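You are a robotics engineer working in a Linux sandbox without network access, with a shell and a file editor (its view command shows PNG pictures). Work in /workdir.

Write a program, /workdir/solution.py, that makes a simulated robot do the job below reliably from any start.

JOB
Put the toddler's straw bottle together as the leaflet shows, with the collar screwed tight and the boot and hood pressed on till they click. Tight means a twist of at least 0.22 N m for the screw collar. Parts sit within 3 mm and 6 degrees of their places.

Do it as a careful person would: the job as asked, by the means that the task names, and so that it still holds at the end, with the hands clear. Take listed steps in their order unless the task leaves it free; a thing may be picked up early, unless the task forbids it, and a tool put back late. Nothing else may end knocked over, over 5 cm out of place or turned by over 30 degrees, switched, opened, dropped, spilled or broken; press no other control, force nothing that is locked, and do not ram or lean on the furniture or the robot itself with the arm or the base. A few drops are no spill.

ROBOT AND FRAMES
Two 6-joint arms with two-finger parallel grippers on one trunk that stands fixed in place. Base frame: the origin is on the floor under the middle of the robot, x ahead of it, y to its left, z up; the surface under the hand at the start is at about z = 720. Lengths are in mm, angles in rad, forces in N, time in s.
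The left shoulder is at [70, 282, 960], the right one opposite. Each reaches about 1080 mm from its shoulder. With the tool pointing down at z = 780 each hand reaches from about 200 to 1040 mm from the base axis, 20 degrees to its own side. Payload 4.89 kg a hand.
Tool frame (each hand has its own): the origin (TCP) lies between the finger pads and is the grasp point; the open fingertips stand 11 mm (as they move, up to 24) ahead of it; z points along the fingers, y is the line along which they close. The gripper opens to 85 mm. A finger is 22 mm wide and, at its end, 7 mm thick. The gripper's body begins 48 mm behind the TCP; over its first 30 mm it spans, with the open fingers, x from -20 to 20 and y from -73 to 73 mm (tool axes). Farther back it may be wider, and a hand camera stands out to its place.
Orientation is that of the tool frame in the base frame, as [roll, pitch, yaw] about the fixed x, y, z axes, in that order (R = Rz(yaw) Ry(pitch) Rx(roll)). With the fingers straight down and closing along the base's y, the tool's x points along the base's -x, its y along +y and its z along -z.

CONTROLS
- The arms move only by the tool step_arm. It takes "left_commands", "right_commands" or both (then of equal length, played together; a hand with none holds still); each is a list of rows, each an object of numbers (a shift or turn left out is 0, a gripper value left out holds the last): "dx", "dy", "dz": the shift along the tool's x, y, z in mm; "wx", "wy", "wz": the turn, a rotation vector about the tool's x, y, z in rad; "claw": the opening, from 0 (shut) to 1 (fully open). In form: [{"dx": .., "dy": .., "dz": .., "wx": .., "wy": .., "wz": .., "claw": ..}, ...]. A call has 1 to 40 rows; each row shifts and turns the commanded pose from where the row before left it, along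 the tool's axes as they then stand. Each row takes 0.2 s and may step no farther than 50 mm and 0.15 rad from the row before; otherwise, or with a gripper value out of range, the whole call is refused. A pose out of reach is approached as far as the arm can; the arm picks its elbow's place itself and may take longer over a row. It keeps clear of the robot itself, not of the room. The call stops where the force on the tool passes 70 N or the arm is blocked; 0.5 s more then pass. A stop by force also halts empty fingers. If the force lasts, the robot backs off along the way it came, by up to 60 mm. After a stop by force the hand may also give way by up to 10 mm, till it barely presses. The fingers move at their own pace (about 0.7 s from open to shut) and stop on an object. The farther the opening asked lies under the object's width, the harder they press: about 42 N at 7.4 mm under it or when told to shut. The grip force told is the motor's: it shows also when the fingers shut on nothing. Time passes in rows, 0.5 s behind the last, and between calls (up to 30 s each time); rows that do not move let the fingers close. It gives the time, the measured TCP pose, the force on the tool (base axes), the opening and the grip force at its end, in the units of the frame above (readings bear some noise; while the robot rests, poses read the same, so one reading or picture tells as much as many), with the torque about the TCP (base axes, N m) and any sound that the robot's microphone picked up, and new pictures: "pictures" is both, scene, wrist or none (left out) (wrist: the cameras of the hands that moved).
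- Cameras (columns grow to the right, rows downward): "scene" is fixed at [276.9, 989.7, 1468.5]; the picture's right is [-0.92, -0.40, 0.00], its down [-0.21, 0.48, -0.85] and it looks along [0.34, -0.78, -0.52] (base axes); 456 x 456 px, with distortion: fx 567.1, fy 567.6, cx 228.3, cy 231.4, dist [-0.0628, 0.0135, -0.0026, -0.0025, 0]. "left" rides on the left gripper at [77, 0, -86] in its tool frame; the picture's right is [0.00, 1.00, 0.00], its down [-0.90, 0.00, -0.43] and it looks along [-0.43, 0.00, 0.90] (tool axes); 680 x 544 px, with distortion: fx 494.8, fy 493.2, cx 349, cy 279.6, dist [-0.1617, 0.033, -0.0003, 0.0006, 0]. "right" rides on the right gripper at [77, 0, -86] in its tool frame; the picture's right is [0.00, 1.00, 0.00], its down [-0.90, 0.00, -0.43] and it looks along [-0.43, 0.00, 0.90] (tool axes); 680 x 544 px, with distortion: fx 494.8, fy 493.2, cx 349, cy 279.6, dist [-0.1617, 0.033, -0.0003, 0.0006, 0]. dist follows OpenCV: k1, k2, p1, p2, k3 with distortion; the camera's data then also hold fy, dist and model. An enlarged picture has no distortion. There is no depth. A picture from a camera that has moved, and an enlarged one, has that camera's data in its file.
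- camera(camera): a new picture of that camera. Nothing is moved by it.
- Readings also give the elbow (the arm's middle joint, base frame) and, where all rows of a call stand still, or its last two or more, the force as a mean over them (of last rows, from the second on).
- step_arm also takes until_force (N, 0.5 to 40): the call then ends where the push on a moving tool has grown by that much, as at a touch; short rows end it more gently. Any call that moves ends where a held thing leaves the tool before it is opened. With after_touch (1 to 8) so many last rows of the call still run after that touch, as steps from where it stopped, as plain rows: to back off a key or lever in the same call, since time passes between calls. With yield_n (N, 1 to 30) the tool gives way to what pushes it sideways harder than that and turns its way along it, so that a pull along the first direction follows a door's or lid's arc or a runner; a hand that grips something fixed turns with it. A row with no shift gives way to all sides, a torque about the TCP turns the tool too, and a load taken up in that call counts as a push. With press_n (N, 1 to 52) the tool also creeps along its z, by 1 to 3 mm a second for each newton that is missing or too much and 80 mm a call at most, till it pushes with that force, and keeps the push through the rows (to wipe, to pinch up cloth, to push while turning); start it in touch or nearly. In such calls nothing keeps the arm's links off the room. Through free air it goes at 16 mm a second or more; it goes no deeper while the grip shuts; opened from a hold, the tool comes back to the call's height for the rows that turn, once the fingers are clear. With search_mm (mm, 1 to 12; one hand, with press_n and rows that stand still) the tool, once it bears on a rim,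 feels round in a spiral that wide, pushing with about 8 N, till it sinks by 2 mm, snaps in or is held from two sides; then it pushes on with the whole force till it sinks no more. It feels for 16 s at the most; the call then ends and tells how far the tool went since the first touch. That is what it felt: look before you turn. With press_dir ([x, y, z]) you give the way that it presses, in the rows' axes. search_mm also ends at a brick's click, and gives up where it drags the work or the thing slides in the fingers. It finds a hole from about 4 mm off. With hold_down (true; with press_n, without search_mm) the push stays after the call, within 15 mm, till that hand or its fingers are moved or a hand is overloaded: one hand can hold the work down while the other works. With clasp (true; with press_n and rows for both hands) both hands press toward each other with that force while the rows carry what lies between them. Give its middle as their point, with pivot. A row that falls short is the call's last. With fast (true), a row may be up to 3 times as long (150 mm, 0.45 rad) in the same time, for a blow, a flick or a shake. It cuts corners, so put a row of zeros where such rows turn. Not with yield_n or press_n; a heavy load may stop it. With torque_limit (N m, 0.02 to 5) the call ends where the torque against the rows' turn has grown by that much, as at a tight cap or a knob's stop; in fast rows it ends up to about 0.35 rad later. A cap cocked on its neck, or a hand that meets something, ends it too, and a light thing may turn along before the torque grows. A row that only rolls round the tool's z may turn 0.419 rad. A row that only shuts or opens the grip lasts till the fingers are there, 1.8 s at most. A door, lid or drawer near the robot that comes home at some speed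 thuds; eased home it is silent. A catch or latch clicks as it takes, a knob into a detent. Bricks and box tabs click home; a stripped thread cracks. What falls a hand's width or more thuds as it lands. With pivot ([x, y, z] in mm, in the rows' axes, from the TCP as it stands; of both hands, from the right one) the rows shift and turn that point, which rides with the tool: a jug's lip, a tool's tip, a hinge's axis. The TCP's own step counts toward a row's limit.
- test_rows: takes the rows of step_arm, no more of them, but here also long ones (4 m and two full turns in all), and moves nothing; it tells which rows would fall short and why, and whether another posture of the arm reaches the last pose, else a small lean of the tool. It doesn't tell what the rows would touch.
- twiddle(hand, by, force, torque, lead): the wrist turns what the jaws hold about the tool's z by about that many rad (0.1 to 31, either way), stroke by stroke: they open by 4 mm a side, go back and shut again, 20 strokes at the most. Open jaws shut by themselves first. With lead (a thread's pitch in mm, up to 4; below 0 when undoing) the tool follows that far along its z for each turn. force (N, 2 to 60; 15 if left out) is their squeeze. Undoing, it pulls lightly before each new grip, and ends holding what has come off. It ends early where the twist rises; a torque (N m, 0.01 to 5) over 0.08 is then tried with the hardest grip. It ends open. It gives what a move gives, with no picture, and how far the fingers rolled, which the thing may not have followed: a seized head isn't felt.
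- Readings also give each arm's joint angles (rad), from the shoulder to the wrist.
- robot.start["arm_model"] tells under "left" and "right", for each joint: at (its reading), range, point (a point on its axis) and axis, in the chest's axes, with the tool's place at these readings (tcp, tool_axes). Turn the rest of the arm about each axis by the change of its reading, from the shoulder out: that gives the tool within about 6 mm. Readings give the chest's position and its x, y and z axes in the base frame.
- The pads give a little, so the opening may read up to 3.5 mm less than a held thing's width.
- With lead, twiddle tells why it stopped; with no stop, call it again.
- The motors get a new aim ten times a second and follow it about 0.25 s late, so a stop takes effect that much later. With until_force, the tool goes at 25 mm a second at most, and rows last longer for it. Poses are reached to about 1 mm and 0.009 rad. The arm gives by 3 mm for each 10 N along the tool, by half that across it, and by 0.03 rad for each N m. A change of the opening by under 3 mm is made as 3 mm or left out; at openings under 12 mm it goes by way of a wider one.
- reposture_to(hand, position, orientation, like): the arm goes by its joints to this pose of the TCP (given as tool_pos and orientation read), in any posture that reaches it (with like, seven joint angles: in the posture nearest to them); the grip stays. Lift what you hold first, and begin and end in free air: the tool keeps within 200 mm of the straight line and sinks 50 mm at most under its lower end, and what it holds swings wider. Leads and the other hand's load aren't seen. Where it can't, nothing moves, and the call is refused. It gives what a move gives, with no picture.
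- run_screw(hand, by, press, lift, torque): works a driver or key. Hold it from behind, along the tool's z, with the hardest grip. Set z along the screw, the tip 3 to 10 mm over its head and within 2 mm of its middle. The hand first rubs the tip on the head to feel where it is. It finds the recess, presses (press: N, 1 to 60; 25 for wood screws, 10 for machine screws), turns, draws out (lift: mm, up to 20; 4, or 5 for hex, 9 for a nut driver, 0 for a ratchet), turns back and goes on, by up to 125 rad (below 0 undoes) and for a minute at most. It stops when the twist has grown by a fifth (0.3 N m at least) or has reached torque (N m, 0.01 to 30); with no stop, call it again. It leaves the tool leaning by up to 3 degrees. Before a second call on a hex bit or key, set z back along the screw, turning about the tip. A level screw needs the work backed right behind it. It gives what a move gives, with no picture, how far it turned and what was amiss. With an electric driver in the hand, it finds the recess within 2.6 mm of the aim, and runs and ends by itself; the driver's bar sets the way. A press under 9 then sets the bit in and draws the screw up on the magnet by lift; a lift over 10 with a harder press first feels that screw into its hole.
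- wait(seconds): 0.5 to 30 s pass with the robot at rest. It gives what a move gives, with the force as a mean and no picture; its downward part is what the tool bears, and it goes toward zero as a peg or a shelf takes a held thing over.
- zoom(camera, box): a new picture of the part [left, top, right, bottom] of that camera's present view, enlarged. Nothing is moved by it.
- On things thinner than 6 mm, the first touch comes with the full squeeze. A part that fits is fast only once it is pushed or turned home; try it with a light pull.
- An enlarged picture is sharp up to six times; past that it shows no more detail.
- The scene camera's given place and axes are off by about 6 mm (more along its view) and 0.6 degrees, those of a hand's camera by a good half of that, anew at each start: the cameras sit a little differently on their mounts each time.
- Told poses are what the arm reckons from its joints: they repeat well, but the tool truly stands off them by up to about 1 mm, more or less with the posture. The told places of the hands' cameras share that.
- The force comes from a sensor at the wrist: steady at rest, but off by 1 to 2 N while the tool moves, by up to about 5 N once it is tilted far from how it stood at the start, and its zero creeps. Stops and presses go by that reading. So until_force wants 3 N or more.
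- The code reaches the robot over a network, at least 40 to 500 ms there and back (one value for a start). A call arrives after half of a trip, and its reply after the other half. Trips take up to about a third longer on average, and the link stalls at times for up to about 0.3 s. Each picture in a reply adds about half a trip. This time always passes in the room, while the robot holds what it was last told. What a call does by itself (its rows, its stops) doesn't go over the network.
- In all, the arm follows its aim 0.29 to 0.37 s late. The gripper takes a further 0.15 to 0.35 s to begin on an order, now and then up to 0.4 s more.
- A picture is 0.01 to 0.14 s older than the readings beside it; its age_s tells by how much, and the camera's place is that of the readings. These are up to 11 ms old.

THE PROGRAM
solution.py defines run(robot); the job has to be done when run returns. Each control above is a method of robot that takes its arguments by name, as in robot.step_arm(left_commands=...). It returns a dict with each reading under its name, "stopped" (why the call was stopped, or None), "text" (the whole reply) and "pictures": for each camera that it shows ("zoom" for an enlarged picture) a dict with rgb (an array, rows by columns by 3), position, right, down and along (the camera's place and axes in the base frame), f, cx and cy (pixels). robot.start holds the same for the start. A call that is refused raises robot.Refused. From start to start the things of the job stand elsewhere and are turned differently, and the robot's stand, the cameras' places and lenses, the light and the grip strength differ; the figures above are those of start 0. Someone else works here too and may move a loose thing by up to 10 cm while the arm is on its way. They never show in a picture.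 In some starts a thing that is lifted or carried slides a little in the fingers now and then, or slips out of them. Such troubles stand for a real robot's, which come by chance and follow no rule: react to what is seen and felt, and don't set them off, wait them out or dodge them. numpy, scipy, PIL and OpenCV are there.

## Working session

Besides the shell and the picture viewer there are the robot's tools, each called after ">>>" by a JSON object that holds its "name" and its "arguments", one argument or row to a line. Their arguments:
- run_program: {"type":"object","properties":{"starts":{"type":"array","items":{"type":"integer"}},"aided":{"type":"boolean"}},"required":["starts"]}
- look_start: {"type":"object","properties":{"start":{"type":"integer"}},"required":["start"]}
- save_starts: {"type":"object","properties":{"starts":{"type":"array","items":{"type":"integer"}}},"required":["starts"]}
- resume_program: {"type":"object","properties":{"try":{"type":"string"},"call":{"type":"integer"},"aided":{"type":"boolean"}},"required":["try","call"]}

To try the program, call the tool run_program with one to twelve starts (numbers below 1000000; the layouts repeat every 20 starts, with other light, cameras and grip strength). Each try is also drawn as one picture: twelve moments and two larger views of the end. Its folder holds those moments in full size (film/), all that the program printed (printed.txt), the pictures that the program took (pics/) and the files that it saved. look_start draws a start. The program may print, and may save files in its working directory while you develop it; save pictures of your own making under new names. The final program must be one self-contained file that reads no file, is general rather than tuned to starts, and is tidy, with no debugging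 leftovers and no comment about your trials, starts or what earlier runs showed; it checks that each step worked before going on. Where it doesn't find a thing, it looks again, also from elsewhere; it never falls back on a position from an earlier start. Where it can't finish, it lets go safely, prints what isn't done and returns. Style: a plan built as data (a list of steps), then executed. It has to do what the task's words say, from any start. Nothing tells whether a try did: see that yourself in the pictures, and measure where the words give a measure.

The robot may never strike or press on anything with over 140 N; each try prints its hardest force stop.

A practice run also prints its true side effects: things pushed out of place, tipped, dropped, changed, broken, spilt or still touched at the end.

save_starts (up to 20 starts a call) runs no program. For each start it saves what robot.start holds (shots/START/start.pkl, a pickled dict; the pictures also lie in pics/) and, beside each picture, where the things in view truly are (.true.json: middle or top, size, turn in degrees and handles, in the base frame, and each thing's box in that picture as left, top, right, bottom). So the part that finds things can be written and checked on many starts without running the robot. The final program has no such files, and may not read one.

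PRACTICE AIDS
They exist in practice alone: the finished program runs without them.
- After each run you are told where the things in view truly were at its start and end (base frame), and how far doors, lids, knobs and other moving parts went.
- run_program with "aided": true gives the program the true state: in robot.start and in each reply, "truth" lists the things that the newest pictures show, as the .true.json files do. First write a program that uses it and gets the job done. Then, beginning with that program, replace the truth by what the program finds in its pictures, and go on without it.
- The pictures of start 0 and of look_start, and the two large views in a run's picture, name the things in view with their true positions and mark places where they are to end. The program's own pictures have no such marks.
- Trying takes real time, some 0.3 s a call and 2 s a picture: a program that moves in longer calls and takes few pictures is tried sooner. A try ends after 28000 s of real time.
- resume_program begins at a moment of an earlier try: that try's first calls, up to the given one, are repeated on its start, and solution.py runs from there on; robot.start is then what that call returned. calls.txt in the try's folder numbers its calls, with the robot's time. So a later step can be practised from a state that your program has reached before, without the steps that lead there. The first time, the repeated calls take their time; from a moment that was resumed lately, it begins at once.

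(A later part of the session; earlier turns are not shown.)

```bash
cd /workdir && ls && wc -l src/*.py && cat build.sh lg.sh && cat src/a_geometry.py src/b_parts.py
```

```text
build.sh
dev
lg.sh
mkresume.py
mont.py
pics
runs
shots
solution.py
src
start0
   81 src/a_geometry.py
  145 src/b_parts.py
  249 src/c_pictures.py
  225 src/d_hands.py
  465 src/e_job.py
   46 src/f_plan.py
 1211 total
#!/bin/bash
cd /workdir
cat src/[a-f]_*.py > solution.py
for x in "$@"; do cat dev/$x.py >> solution.py; done
python -m pyflakes solution.py 2>/dev/null | head; python -c "import ast;ast.parse(open('solution.py').read())"
#!/bin/bash
# usage: lg.sh run "from pattern" [lines]
grep -v "^  c[0-9]* t[0-9.]* . n[0-9]*  p[^s]*$" /workdir/runs/$1/log.txt | sed -e 's/stopped in row \([0-9]*\) ([a-z]* hand): /STOP\1 /; s/the force on the tool changed by as much as/touch/; s/ o\[[^]]*\]//' | sed -n "/$2/,\$p" | head -${3:-60} | cut -c1-190
"""Puts the toddler's straw bottle together as its leaflet shows.

Every part is a body of revolution. The hand cameras find a part by its colour and measure it by laying its known
section on the edges in a picture. Lengths are in mm, angles in rad, forces in N and torques in N m.
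"""

import math
from dataclasses import dataclass
from functools import lru_cache

import cv2
import numpy as np
from scipy.optimize import least_squares
from scipy.spatial.transform import Rotation

# ---------------------------------------------------------------- geometry

UP = np.array([0.0, 0.0, 1.0])


def turn(vector):
    return Rotation.from_rotvec(vector).as_matrix()


def turn_vector(matrix):
    return Rotation.from_matrix(matrix).as_rotvec()


def unit(v):
    return v / np.linalg.norm(v, axis=-1, keepdims=True)


def align(a, b):
    """The shortest rotation that takes the direction a to b."""
    cross = np.cross(a, b)
    size = np.linalg.norm(cross)
    if size < 1e-9:
        return np.eye(3) if a @ b > 0 else turn(math.pi * unit(np.cross(a, [0.6, 0.8, 0.1])))
    return turn(cross / size * math.atan2(size, a @ b))


def fingers_down(yaw=0.0, lean=0.0):
    """Tool axes with the fingers down, leaned away from the camera's side and turned about the vertical."""
    return turn([0, 0, yaw]) @ turn([0, -lean, 0]) @ np.diag([-1.0, 1.0, -1.0])


class Pose:
    """Where a turned part is: the middle of its foot and the direction of its axis."""

    def __init__(self, foot, axis=UP):
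        self.foot, self.axis = np.array(foot, float), unit(np.array(axis, float))
        self.frame = align(UP, self.axis)

    def at(self, height):
        return self.foot + height * self.axis

    def world(self, P):
        return P @ self.frame.T + self.foot

    def local(self, P):
        return (P - self.foot) @ self.frame

    def moved(self, step, pivot=0.0):
        axis = turn(self.frame @ [step[3], step[4], 0]) @ self.axis
        return Pose(self.at(pivot) + step[:3] - pivot * axis, axis)

    def raised(self, height):
        return Pose(self.at(height), self.axis)

    def carried(self, origin, axes):
        """This pose, given in a frame, in the frame round that one."""
        return Pose(origin + axes @ self.foot, axes @ self.axis)

    def seen_from(self, origin, axes):
        return Pose((self.foot - origin) @ axes, self.axis @ axes)

    @property
    def tilt(self):
        return math.acos(np.clip(self.axis[2], -1, 1))


# ---------------------------------------------------------------- the parts

# Each colour is a range of log(R / B) and one of log(R B / G^2).
COLOURS = {
    "green": ((-0.6, 0.25), (-3.0, -0.6)),
    "yellow": ((0.8, 4.0), (-4.0, -0.55)),
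    "red": ((0.8, 2.2), (0.12, 1.0)),
    "pink": ((0.05, 0.7), (0.1, 0.55)),
    "blue": ((-1.2, -0.12), (-0.12, 0.3)),
    "pale blue": ((-0.7, 0.06), (-0.3, 0.1)),
    "white": ((-0.2, 0.42), (-0.15, 0.1)),
}


@dataclass(frozen=True)
class Part:
    colour: str
    section: tuple  # (radius, height[, "crease"]), counter-clockwise
    seat: float  # height of its foot over the boot's in the finished bottle
    rests: tuple  # heights over the table at which it may stand while loose
    mark: tuple  # (height, radius) of its most telling patch of colour
    grip: tuple = ()  # (height of the fingertips over its foot, width there, squeeze)
    proud: float = 0.0  # how far it stands over its seat till it is pressed or screwed home
    hang: tuple = (0.0, 0.0)  # (depth, radius) of what hangs below its foot


C = "crease"
PARTS = {
    "boot": Part("green", ((0, 0), (28.2, 0), (31, 2.8), (31, 26, C), (28.8, 26, C), (27.4, 24.6, C), (27.4, 5),
                           (0, 5)), seat=0, rests=(0, 4), mark=(15, 31)),
    "bottle": Part("pale blue", ((0, 0), (24.4, 0), (26.3, 0.8), (27.05, 2.6), (27.05, 102.3), (26.5, 103.5),
                                 (25.3, 104), (20.45, 104), (20.45, 130, C), (17.55, 130, C), (17.55, 3), (0, 3)),
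                   seat=5, rests=(4, 0), mark=(105, 27), grip=(106, 41, 10), proud=1.3),
    "handles": Part("yellow", ((22.3, 0), (27.5, 0), (27.5, 5.9, C), (21.25, 5.9, C), (21.25, 1)),
                    seat=109, rests=(66,), mark=(3, 33), grip=(-1, 55, 5), hang=(58, 61)),
    "ring": Part("red", ((22, 0), (25.3, 0), (25.5, 0.2), (25.5, 3.8), (25.3, 4), (22, 4), (21.3, 3.3), (21.3, 0.7)),
                 seat=115, rests=(12, 4, 0), mark=(2, 32), grip=(0, 6.5, 6.5)),
    "disc": Part("white", ((4.15, 0), (15, 0), (16.8, 2.9), (16.8, 12), (20.3, 12), (20.3, 14.75, C), (8, 14.75),
                           (8, 23.9), (6.9, 25), (5.4, 25, C), (4.15, 23.75, C)),
                 seat=123, rests=(4, 0), mark=(15, 20), grip=(16, 16, 5)),
    "straw": Part("green", ((0, 0), (3.5, 0), (3.5, 129.8), (6, 129.8), (6, 140.8), (4.9, 142), (2.45, 142, C),
                            (2.45, 141), (0, 141)), seat=18, rests=(4,), mark=(136, 7), grip=(131, 12, 5)),
    "spout": Part("pink", ((9, 0), (20.3, 0), (20.3, 2.85, C), (12, 2.85), (12, 23.3), (5.6, 40.5), (3.95, 42.2),
                           (2, 42.2, C), (2, 30), (9, 22)), seat=138, rests=(4, 0), mark=(12, 20), grip=(6, 24, 5)),
    "collar": Part("blue", ((21, 0), (26.05, 0), (26.05, 24.7), (24.85, 25.9), (19.55, 25.9), (19.55, 30.9, C),
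                            (18.6, 32), (13.2, 32, C), (13.2, 22.6), (21, 22.6)),
                   seat=119, rests=(4, 0), mark=(18, 28), grip=(8, 52, 10), proud=8),
    "hood": Part("yellow", ((20, 0), (23.6, 0), (23.6, 33.6), (23.3, 36), (22.35, 38.3), (20.85, 40.2), (18.9, 41.7),
                            (16.7, 42.6), (14.25, 43), (0, 43), (0, 41), (20, 38)),
                 seat=145, rests=(4, 0), mark=(22, 24), grip=(12, 47, 5), proud=1.2),
    "stand": Part("white", ((0, 0), (8, 0), (8, 42), (0, 42)), seat=0, rests=(4,), mark=(40, 8)),
}


class Shape:
    """Parts on one axis, each at its height. Those shown give edges and faces; all of them hide what lies behind."""

    CELL = 0.1

    def __init__(self, layers, shown):
        sections = {name: np.array([p[:2] for p in PARTS[name].section]) + [0.0, z] for name, z in layers}
        self.layers = layers
        self.shown = {name: sections[name] for name in shown}
        self.radius, self.height = np.vstack(list(sections.values())).max(0)
        self.floor = min(z for _, z in layers) - 2.0
        solid = np.zeros((int((self.height - self.floor) / self.CELL) + 21, int(self.radius / self.CELL) + 21), np.uint8)
        for points in sections.values():
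            cv2.fillPoly(solid, [np.round((points - [0, self.floor]) / self.CELL).astype(np.int32)], 1)
        self.solid = cv2.erode(solid, np.ones((5, 5), np.uint8)) > 0

    def hides(self, P, eye, reach=None):
        """Which points, in the shape's frame, lie behind it."""
        steps = np.r_[0.4:4:0.4, 4:reach or math.hypot(self.height - self.floor, 2 * self.radius):1.0]
        Q = P[:, None] + unit(eye - P)[:, None] * steps[:, None]
        col = (np.hypot(Q[..., 0], Q[..., 1]) / self.CELL).astype(int).clip(0, self.solid.shape[1] - 1)
        row = ((Q[..., 2] - self.floor) / self.CELL).astype(int).clip(0, self.solid.shape[0] - 1)
        return self.solid[row, col].any(1)

    def sides(self):
        """Each side of each shown section: part, corner's index, corner, run, and its normal and the last one's."""
        for name, points in self.shown.items():
            runs = np.roll(points, -1, 0) - points
            normals = unit(runs[:, ::-1] * [1, -1])
            for i in range(len(points)):
                yield PARTS[name], i, points[i], runs[i], normals[i], normals[i - 1]

    def edges(self, eye, spacing=1.2):
        """Points and tangents of the creases and outlines that show from eye, in the shape's frame."""
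        eye_r, eye_angle = math.hypot(eye[0], eye[1]) + 1e-6, math.atan2(eye[1], eye[0])
        points, tangents = [], []
        for part, i, (r, z), run, normal, last_normal in self.sides():
            if r > 0:
                a = np.linspace(0, 2 * math.pi, max(20, int(2 * math.pi * r / spacing)), endpoint=False)
                before, after = (n[0] * (eye_r * np.cos(a - eye_angle) - r) + n[1] * (eye[2] - z) > 0
                                 for n in (last_normal, normal))
                a = a[(before != after) | (before & (len(part.section[i]) > 2))]
                points.append(np.c_[r * np.cos(a), r * np.sin(a), z + 0 * a])
                tangents.append(np.c_[-np.sin(a), np.cos(a), 0 * a])
            length = np.linalg.norm(run)
            if normal[0] > 0.1 and length > 2.5:
                cosine = (r - normal[1] * (eye[2] - z) / normal[0]) / eye_r
                if abs(cosine) < 1:
                    count = max(1, int(length / spacing * math.sqrt(eye_r / np.linalg.norm(eye - [0, 0, z]))))
                    line = [r, z] + run * ((np.arange(count) + 0.5) / count)[:, None]
                    for a in (eye_angle - math.acos(cosine), eye_angle + math.acos(cosine)):
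                        spread = np.array([[math.cos(a), math.sin(a), 0], [0, 0, 1]])
                        points.append(line @ spread)
                        tangents.append(np.tile(run / length @ spread, (count, 1)))
        P, T = np.vstack(points), np.vstack(tangents)
        visible = ~self.hides(P, eye)
        return P[visible], T[visible]

    def faces(self, eye):
        """Points on the outer faces that show from eye, with the area that each stands for and its colour."""
        a = np.linspace(0, 2 * math.pi, 36, endpoint=False)
        out = np.c_[np.cos(a), np.sin(a), 0 * a]
        points, areas, colours = [], [], []
        for part, _, corner, run, normal, _ in self.sides():
            count = math.ceil(np.linalg.norm(run) / 6)
            for r, z in corner + run * ((np.arange(count) + 0.5) / count)[:, None]:
                P = r * out + z * UP
                facing = (unit(eye - P) * (normal[0] * out + normal[1] * UP)).sum(1)
                points.append(P)
                areas.append(facing * r * np.linalg.norm(run) / count * (normal[0] > -0.1))
                colours += [part.colour] * len(P)
        P, area = np.vstack(points), np.concatenate(areas)
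        visible = area > 0
        visible[visible] = ~self.hides(P[visible], eye)
        return P[visible], area[visible], np.array(colours)[visible]


@lru_cache(maxsize=64)
def shape_of(layers, shown=None):
    return Shape(layers, shown or tuple(name for name, _ in layers))


def alone(name):
    return shape_of(((name, 0.0),))


def standing(name):
    """A loose part as it stands on its tray: the straw has its foot in a stand."""
    return shape_of((("stand", 0.0), (name, 0.0)), (name,)) if name == "straw" else alone(name)
```

```bash
cd /workdir && cat src/c_pictures.py
```

```text
# ---------------------------------------------------------------- pictures

CAMERA_PLACE = np.array([77.0, 0.0, -86.3])
CAMERA_AXES = turn([0, -math.asin(0.43), 0]) @ np.array([[0.0, -1, 0], [1, 0, 0], [0, 0, 1]])


class View:
    """A hand camera's picture. mount: its measured shift and turn in its own axes, and its told place's bias."""

    def __init__(self, picture, mount=np.zeros(9)):
        self.rgb = np.ascontiguousarray(picture["rgb"])
        self.told_eye = np.array(picture["position"], float)
        self.told_axes = Rotation.from_matrix(np.array([picture[k] for k in ("right", "down", "along")]).T).as_matrix()
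        self.focal = np.array([picture["f"], picture.get("fy", picture["f"])], float)
        self.centre = np.array([picture["cx"], picture["cy"]], float)
        self.dist = None if picture.get("dist") is None else np.array(picture["dist"], float)
        self.size = np.array(self.rgb.shape[1::-1])
        self.smooth = cv2.GaussianBlur(self.rgb.astype(np.float32), (0, 0), 0.9)
        self.set_mount(mount)

    def set_mount(self, mount):
        self.eye = self.told_eye - mount[6:] + self.told_axes @ mount[:3]
        self.axes = self.told_axes @ turn(mount[3:6])
        self.tool_axes = self.told_axes @ CAMERA_AXES.T
        self.tool = self.told_eye - mount[6:] - self.tool_axes @ CAMERA_PLACE

    def project(self, P):
        d = (P - self.eye) @ self.axes
        depth = np.maximum(d[..., 2], 1.0)
        x, y = d[..., 0] / depth, d[..., 1] / depth
        if self.dist is not None:
            k1, k2, p1, p2, k3 = self.dist
            r2 = np.minimum(x * x + y * y, 1.5)
            g = 1 + r2 * (k1 + r2 * (k2 + r2 * k3))
            x, y = x * g + 2 * p1 * x * y + p2 * (r2 + 2 * x * x), y * g + p1 * (r2 + 2 * y * y) + 2 * p2 * x * y
        return np.stack([x, y], -1) * self.focal + self.centre

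    def rays(self, uv):
        xy = (np.array(uv, float).reshape(-1, 2) - self.centre) / self.focal
        if self.dist is not None:
            xy = cv2.undistortPoints(xy[:, None], np.eye(3), self.dist)[:, 0]
        return unit(np.c_[xy, np.ones(len(xy))] @ self.axes.T)

    def on_level(self, uv, z):
        rays = self.rays(uv)
        return self.eye + rays * ((z - self.eye[2]) / rays[:, 2])[:, None]

    def inside(self, uv, margin=2):
        return ((uv >= margin) & (uv <= self.size - 1 - margin)).all(-1)

    def scale(self, point):
        """Pixels to the millimetre at a point."""
        return self.focal[0] / max((point - self.eye) @ self.axes[:, 2], 1.0)

    def sample(self, uv, image=None):
        uv = uv.astype(np.float32)
        return cv2.remap(self.smooth if image is None else image, uv[..., 0], uv[..., 1], cv2.INTER_LINEAR,
                         borderMode=cv2.BORDER_REPLICATE)


def outline(view, shape, pose, hidden=None, spacing=1.2):
    """The part's edges that a view should show: points in the part's frame, pixels, and normals in the picture."""
    P, T = shape.edges(pose.local(view.eye), spacing)
    uv = view.project(pose.world(P))
    along = unit(view.project(pose.world(P + 0.01 * T)) - uv + 1e-12)
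    keep = view.inside(uv)
    if hidden is not None:
        keep &= ~hidden(pose.world(P), view.eye)
    return P[keep], uv[keep], (along[:, ::-1] * [1, -1])[keep]


def nearest_edges(view, uv, normals, reach):
    """For each pixel: the offset along its normal to the most telling edge within reach, and that edge's strength."""
    span = int(math.ceil(reach)) + 2
    offsets = np.arange(-span, span + 0.25, 0.5)
    line = view.sample(uv[:, None] + normals[:, None] * offsets[:, None])
    slope = np.linalg.norm(line[:, 2:] - line[:, :-2], axis=-1)
    left, mid, right = slope[:, :-2], slope[:, 1:-1], slope[:, 2:]
    offsets = offsets[2:-2]
    worth = np.sqrt(mid) * (mid >= left) * (mid > right) * np.exp(-(offsets / reach) ** 2)
    best = worth.argmax(1)
    left, mid, right, worth = (a[np.arange(len(uv)), best] for a in (left, mid, right, worth))
    fine = 0.25 * (left - right) / np.minimum(left - 2 * mid + right, -1e-6)
    return offsets[best] + fine.clip(-0.5, 0.5), mid * (worth > 0)


def best_shift(view, uv, normals, reach):
    """The shift in the picture, within reach, that lays the edges best on those that it shows."""
    shrink = min(1.0, 14.0 / reach)
    image = cv2.resize(view.smooth, None, fx=shrink, fy=shrink, interpolation=cv2.INTER_AREA)
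    gx, gy = cv2.Sobel(image, cv2.CV_32F, 1, 0) / 8, cv2.Sobel(image, cv2.CV_32F, 0, 1) / 8
    tensor = np.dstack([(gx * gx).sum(2), 2 * (gx * gy).sum(2), (gy * gy).sum(2)])
    span = int(reach * shrink) + 1
    shifts = np.mgrid[-span:span + 1, -span:span + 1].reshape(2, -1).T
    J = view.sample(((uv + 0.5) * shrink - 0.5)[:, None] + shifts, tensor)
    nx, ny = normals[:, :1], normals[:, 1:]
    across = J[..., 0] * nx * nx + J[..., 1] * nx * ny + J[..., 2] * ny * ny
    total = J[..., 0] + J[..., 2] + 1.0
    score = ((across / total).clip(0, 1) ** 2 * np.minimum(total, 400) ** 0.25).sum(0)
    return shifts[score.argmax()] / shrink


def has_colour(rgb, colour):
    r, g, b = np.moveaxis(np.log(rgb + 3.0), -1, 0)
    (cool, warm), (greenish, rosy) = COLOURS[colour]
    return (r - b > cool) & (r - b < warm) & (r + b - 2 * g > greenish) & (r + b - 2 * g < rosy)


def colour_fill(view, shape, pose, hidden=None):
    """The share of the shape's visible faces that the picture shows in their colour."""
    P, area, colours = shape.faces(pose.local(view.eye))
    uv = view.project(pose.world(P))
    keep = view.inside(uv)
    if hidden is not None and keep.any():
        keep &= ~hidden(pose.world(P), view.eye)
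    if not keep.any():
        return 0.0
    rgb, area, colours = view.sample(uv[None, keep])[0], area[keep], colours[keep]
    return sum(area[(colours == c) & has_colour(rgb, c)].sum() for c in set(colours)) / area.sum()


@dataclass
class Fit:
    """A pose as found by its edges, with the shares of its edges and of its colour that the pictures bear out."""

    pose: Pose
    support: float = 0.0
    fill: float = 0.0
    matches: tuple = ()

    @property
    def score(self):
        return self.support * min(1.0, self.fill / 0.5)

    @property
    def sure(self):
        return self.score > 0.66

    @property
    def holds(self):
        """Enough for a thing that is known to be there, whatever its colour looks like."""
        return self.support > 0.62


def fit(views, shape, pose, slack, search=0.0, hidden=None):
    """Lay a shape on the edges in the views. slack: how far (x, y, z, two tilts) may plausibly be off."""
    slack = np.array(slack, float)
    pivot = 0.9 * max(points[:, 1].max() for points in shape.shown.values())
    if search:
        view = views[0]
        _, uv, normals = outline(view, shape, pose, hidden)
        if len(uv) < 20:
            return Fit(pose)
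        anchor = pose.at(pivot)
        seen = view.project(anchor) + best_shift(view, uv, normals, search * view.scale(anchor))
        ray = view.rays(seen)[0]
        across = np.eye(3) - np.outer(ray, ray)
        weight = np.diag(0.01 / slack[:3] ** 2)
        pose = Pose(pose.foot + np.linalg.solve(across + weight, across @ (view.eye - anchor)), pose.axis)
    start, step = pose, np.zeros(5)
    for reach in (1.6, 1.0, 0.7, 0.5, 0.35, 0.35):
        matches, good, count = [], 0, 0
        for view in views:
            P, uv, normals = outline(view, shape, pose, hidden)
            if len(P) < 20:
                continue
            scale = view.scale(pose.at(pivot))
            offset, strength = nearest_edges(view, uv, normals, max(reach * scale, 1.5))
            weight = np.sqrt(np.clip((strength - 1.0) / 8.0, 0, 1)) / max(0.3 * reach * scale, 0.5)
            matches.append((view, P, uv + normals * offset[:, None], normals, weight))
            good += np.sum((strength > 2.0) & (np.abs(offset) < max(0.3 * scale, 0.8)))
            count += len(P)
        if not matches:
            return Fit(pose)

        def misfit(x):
            trial = start.moved(x, pivot)
            return np.concatenate([softened(edge_misfit(m, trial)) for m in matches] + [3 * x / slack])

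        step = least_squares(misfit, step, x_scale=[1, 1, 1, 0.02, 0.02], max_nfev=8, method="lm").x
        pose = start.moved(step, pivot)
    return Fit(pose, good / count, colour_fill(views[0], shape, pose, hidden), tuple(matches))


def edge_misfit(match, pose):
    view, P, seen, normals, weight = match
    return ((view.project(pose.world(P)) - seen) * normals).sum(1) * weight


def softened(error):
    return np.sign(error) * np.sqrt(np.log1p(error * error))


def patches(view, name, level, count=4):
    """The places on a level where a wide picture shows most of a part's colour, in a patch of its size."""
    part = PARTS[name]
    mask = has_colour(view.smooth, part.colour)
    size = 0.6 * part.mark[1] * view.focal[0] / max(view.eye[2] - level, 100.0)
    if part.colour == "white":
        grey = view.rgb[..., 1]
        mask &= view.smooth[..., 1] > 1.12 * cv2.medianBlur(grey, 2 * int(3 * size) + 1)
    mask = mask.astype(np.float32)
    blob = cv2.GaussianBlur(mask, (0, 0), size) - 0.7 * cv2.GaussianBlur(mask, (0, 0), 2.2 * size)
    rows, cols = np.nonzero((blob >= cv2.dilate(blob, np.ones((int(3 * size),) * 2))) & (blob > 0.03))
    uv = np.c_[cols, rows][np.argsort(-blob[rows, cols])[:count]]
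    if len(uv) == 0:
        return []
    return [P for P, ray in zip(view.on_level(uv, level), view.rays(uv)) if ray[2] < -0.3]


def sightings(view, shape, floor, hidden):
    """Where a wide picture may show a shape standing on a level, the likeliest first."""
    fits = []
    for name, z in [layer for layer in shape.layers if layer[0] in shape.shown][-3:]:
        height, radius = PARTS[name].mark
        for P in patches(view, name, floor + z + height):
            guess = Pose([P[0], P[1], floor])
            fits.append(fit([view], shape, guess, [30, 30, 0.2, 0.003, 0.003], max(radius, 12), hidden))
    return sorted((f for f in fits if f.score > 0.3), key=lambda f: -f.score)




def nearest_turn(angle, near, period):
    """The angle, give or take whole periods, that lies nearest to another."""
    return near + (angle - near + period / 2) % period - period / 2


def handles_bearing(view, pose):
    """The bearing, give or take half a turn, in which the handles stand out from their ring at a pose."""
    a, r = np.meshgrid(np.radians(np.arange(0, 360, 0.5)), np.arange(31.0, 45.0))
    uv = view.project(pose.world(np.stack([r * np.cos(a), r * np.sin(a), 3 + 0 * a], -1)))
    yellow = (has_colour(view.sample(uv), "yellow") & view.inside(uv)).mean(0) ** 2
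    mean = (yellow * np.exp(2j * a[0])).sum()
    if abs(mean) < max(8.0, 0.6 * yellow.sum()):
        raise Retry("the handles do not show which way they point")
    return np.angle(mean) / 2


def print_bearing(view, pose):
    """The bearing, give or take a quarter turn, that the handles are to have by the sheep printed on the bottle."""
    eye = pose.local(view.eye)
    a, z = np.meshgrid(math.atan2(eye[1], eye[0]) + np.radians(np.arange(-56, 56, 0.5)), np.arange(63.0, 66.1, 0.5))
    grey = view.sample(view.project(pose.world(np.stack([27 * np.cos(a), 27 * np.sin(a), z], -1)))).mean((0, 2))
    heads = grey < 0.55 * np.median(grey)
    mean = np.exp(4j * a[0, heads]).sum()
    return np.angle(mean) / 4 - math.radians(21) if abs(mean) > max(8.0, 0.7 * heads.sum()) else None
```

```bash
cd /workdir && cat src/d_hands.py
```

```text
# ---------------------------------------------------------------- the hands

FULL_OPENING = 85.0
ARM_LENGTH, WRIST_OFFSET, WRIST_LINK, WRIST_TO_TOOL = 817.0, 134.0, 100.0, 242.0
ROW_KEYS = ("dx", "dy", "dz", "wx", "wy", "wz")


class Retry(Exception):
    """An attempt went wrong in a way that another one may mend."""


class Stuck(Exception):
    """The job cannot go on."""


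def tip_reach(opening):
    """How far the fingertips stand ahead of the TCP at an opening."""
    return 11.0 + 0.93 * (math.sqrt(57.15 ** 2 - (opening / 2 - 5) ** 2) - 43.13)


def hand_balls(opening):
    """Balls (x, y, z, radius) in the tool frame that cover the fingers, the gripper's body and its camera."""
    fingers = [(0, side * (opening / 2 + 3), z, 12) for side in (-1, 1) for z in (tip_reach(opening) - 10, -10, -30)]
    body = [(0, y, -68, 24) for y in (-52, -26, 0, 26, 52)]
    return np.array(fingers + body + [(0, 0, -125, 50), (42, 0, -100, 25), (80, 0, -98, 30)], float)


def fingers_hide(view, opening):
    """A test of which points the hand's own fingers hide from its camera."""
    tip = tip_reach(opening)

    def hidden(P, eye):
        P, eye = (P - view.tool) @ view.tool_axes, (eye - view.tool) @ view.tool_axes
        Q = P[:, None] + unit(eye - P)[:, None] * np.r_[0:60:1.5, 60:260:3.0][:, None]
        x, y, z = np.abs(Q[..., 0]), np.abs(Q[..., 1]) - opening / 2, Q[..., 2]
        pads = (x < 11.6) & (y < 7.6) & (z < tip)
        backs = (x < 8.2) & (y < 14) & (z < tip - 6)
        links = (x < 15) & (y < 19) & (z < tip - 35) | (x < 21) & (y < 60) & (z < tip - 44)
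        return ((pads | backs | links) & (y > -0.6)).any(1)

    return hidden


@dataclass
class Load:
    """A part in the fingers: its pose in the tool frame, the opening that holds it and the tool's yaw for fitting it."""

    name: str
    pose: Pose
    opening: float
    yaw: float


class Hand:
    """One arm: keeps track of its commanded pose and its load, moves in straight lines and takes pictures."""

    def __init__(self, robot, side):
        self.robot, self.side = robot, side
        self.base = np.array(robot.start["chest position"], float) + robot.start["arm_model"][side]["point"][0]
        self.mount = np.zeros(9)
        self.lens = robot.camera(camera=side)["pictures"][side]
        self.reply = robot.start
        self.aim, self.axes = self.measured()
        self.load = None
        self.way_out = None
        self.sounds = ""

    def read(self, name):
        return self.reply[self.side + "_" + name]

    def measured(self):
        return np.array(self.read("tool_pos"), float), Rotation.from_euler("xyz", self.read("orientation")).as_matrix()

    @property
    def opening(self):
        return self.read("gripper_width")

    @property
    def yaw(self):
        return math.atan2(-self.axes[0, 1], self.axes[1, 1])

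    def reaches(self, place, axes):
        """Whether the arm reaches a pose with its elbow still a little bent."""
        wrist = place - WRIST_TO_TOOL * axes[:, 2] - self.base
        out = math.sqrt(max(wrist[0] ** 2 + wrist[1] ** 2 - WRIST_OFFSET ** 2, 1.0))
        bearing = math.atan2(wrist[1], wrist[0]) + math.copysign(math.atan2(WRIST_OFFSET, out), self.base[1])
        ahead = np.array([math.cos(bearing), math.sin(bearing), 0.0])
        link = WRIST_LINK * unit(np.cross(axes[:, 2], np.cross(UP, ahead)))
        return np.linalg.norm(out * ahead + wrist[2] * UP - link) < ARM_LENGTH - 10

    def homeward(self, point):
        """The level direction from a point to the arm's base."""
        return unit((self.base - point) * [1, 1, 0])

    def drawn_in(self, place, axes):
        """The nearest pose on the way to the arm's base that it reaches."""
        steps = (place + k * self.homeward(place) for k in range(0, 400, 5))
        return next((p for p in steps if self.reaches(p, axes)), place), axes

    def play(self, rows, **options):
        """Run rows and tell why they stopped, if they did."""
        self.reply = self.robot.step_arm(**{self.side + "_commands": rows}, **options)
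        self.sounds += str(self.reply.get("heard", ""))
        stopped = self.reply["stopped"]
        for row in rows:
            self.aim = self.aim + self.axes @ [row.get(k, 0.0) for k in ROW_KEYS[:3]]
            self.axes = self.axes @ turn([row.get(k, 0.0) for k in ROW_KEYS[3:]])
        place, axes = self.measured()
        if np.linalg.norm(place - self.aim) > 1.5:
            self.aim = place
        if np.linalg.norm(turn_vector(self.axes.T @ axes)) > 0.015:
            self.axes = axes
        if self.load and ("left the tool" in (stopped or "") or self.opening < self.load.opening - 3):
            name, self.load = self.load.name, None
            raise Retry(f"the {name} slipped out of the fingers")
        return stopped

    def move(self, place, axes=None, step=35.0, **options):
        """Go straight to a pose and tell why the hand stopped short, if it did."""
        swing = np.zeros(3) if axes is None else turn_vector(self.axes.T @ axes)
        shift = (np.array(place, float) - self.aim) @ self.axes
        count = max(1, math.ceil(np.linalg.norm(shift) / step), math.ceil(np.linalg.norm(swing) / 0.14))
        rows = [dict(zip(ROW_KEYS, map(float, np.r_[shift @ turn(swing * i / count), swing] / count)))
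                for i in range(count)]
        for first in range(0, count, 40):
            stopped = self.play(rows[first:first + 40], **options)
            if stopped:
                return stopped
        return None

    def lift(self, by, step=35.0, **options):
        return self.move(self.aim + by * UP, None, step, **options)

    def claw(self, opening):
        self.play([{"claw": float(np.clip(opening / FULL_OPENING, 0, 1))}])

    def release(self, gap=12.0):
        self.load = None
        self.claw(self.opening + gap)

    def wide(self):
        return View(self.robot.camera(camera=self.side)["pictures"][self.side], self.mount)

    def zoom(self, points, margin):
        """An enlarged picture of some points and a margin (mm) round them."""
        axes = self.axes @ CAMERA_AXES
        frame = View(dict(self.lens, position=self.aim + self.axes @ CAMERA_PLACE, right=axes[:, 0], down=axes[:, 1],
                          along=axes[:, 2]), np.r_[self.mount[:6], 0, 0, 0])
        points = np.array(points, float).reshape(-1, 3)
        uv, pad = frame.project(points), margin * np.array([[frame.scale(p)] for p in points])
        low, high = (uv - pad).min(0), (uv + pad).max(0)
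        half = frame.size * np.clip(((high - low) / frame.size).max(), 1 / 6, 0.98) / 2
        middle = np.clip((low + high) / 2, half, frame.size - half)
        box = [int(round(b)) for b in np.r_[middle - half, middle + half]]
        view = View(self.robot.zoom(camera=self.side, box=box)["pictures"]["zoom"], self.mount)
        view.reading = self.measured()[0]
        return view

    def hidden(self, view):
        """A test of which points the fingers and their load hide in a view."""
        fingers = fingers_hide(view, self.opening)
        if self.load is None:
            return fingers
        shape, pose = alone(self.load.name), self.load.pose.carried(view.tool, view.tool_axes)
        return lambda P, eye: fingers(P, eye) | shape.hides(pose.local(P), pose.local(eye), 220)

    def measure(self, shape, pose, slack, search=0.0, depth=math.inf):
        """Zoom in on a shape, or on so much of its top, and lay it on the picture."""
        shown = np.vstack(list(shape.shown.values()))
        radius, top = shown.max(0)
        view = self.zoom([pose.at(max(shown[:, 1].min(), top - depth)), pose.at(top)], radius + 6 + search)
        return fit([view], shape, pose, slack, search, self.hidden(view))

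    def check_load(self):
        """Measure how the load sits in the fingers now; returns its pose in the base frame."""
        shape, held = alone(self.load.name), self.load.pose
        for margin, tilts in ((3.0, (0.0,)), (14.0, (0.0, 0.15, -0.15, 0.3, -0.3, 0.5, -0.5))):
            guess = held.carried(self.aim, self.axes)
            view = self.zoom([guess.foot, guess.at(shape.height)], shape.radius + 6 + margin)
            pads = np.array([0, 0, tip_reach(self.opening) - 6])
            guesses = [Pose(pads + turn([0, tilt, 0]) @ (held.foot - pads), turn([0, tilt, 0]) @ held.axis)
                       for tilt in tilts]
            best = max((fit([view], shape, guess.carried(view.tool, view.tool_axes), [3, 3, 3, 0.06, 0.06], margin,
                            fingers_hide(view, self.opening)) for guess in guesses), key=lambda f: f.score)
            if best.score > 0.85:
                break
        if not best.sure:
            raise Retry(f"the {self.load.name} does not show in the fingers")
        self.load.pose = best.pose.seen_from(view.tool, view.tool_axes)
        return best.pose


def eye_pose(distance, yaw, lean):
    """The tool pose from which a hand's camera looks straight at the origin."""
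    axes = fingers_down(yaw, lean)
    return -axes @ (CAMERA_PLACE + distance * CAMERA_AXES[:, 2]), axes


def solve_mount(shape, pose, views):
    """How a hand's camera sits, from several views of one upright part: the mount, the part's pose and the misfit."""
    bias = np.mean([v.told_eye - v.told_axes @ CAMERA_AXES.T @ CAMERA_PLACE - v.reading for v in views], axis=0)
    x = np.zeros(9)
    for search in (12.0, 0.0):
        for view in views:
            view.set_mount(np.r_[x[:6], bias])
        fits = [fit([v], shape, Pose(pose.foot + x[6:]), [10, 10, 5, 0.01, 0.01], search) for v in views]
        matches = [(view, P, view.project(f.pose.world(P)), normals, weight)
                   for f in fits if f.sure for view, P, _, normals, weight in f.matches]
        if len(matches) < len(views) - 1:
            return np.zeros(9), pose, math.inf

        def misfit(x):
            errors = [x / [4, 4, 4, 0.012, 0.012, 0.012, 30, 30, 3]]
            for match in matches:
                view, weight = match[0], match[4]
                view.set_mount(np.r_[x[:6], bias])
                errors.append(edge_misfit(match, Pose(pose.foot + x[6:]))
                              / (0.107 * view.scale(pose.foot) * np.linalg.norm(weight)))
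            return np.concatenate(errors)

        result = least_squares(misfit, x, x_scale="jac")
        x = result.x
    return np.r_[x[:6], bias], Pose(pose.foot + x[6:]), math.sqrt(2 * result.cost / len(matches))
```

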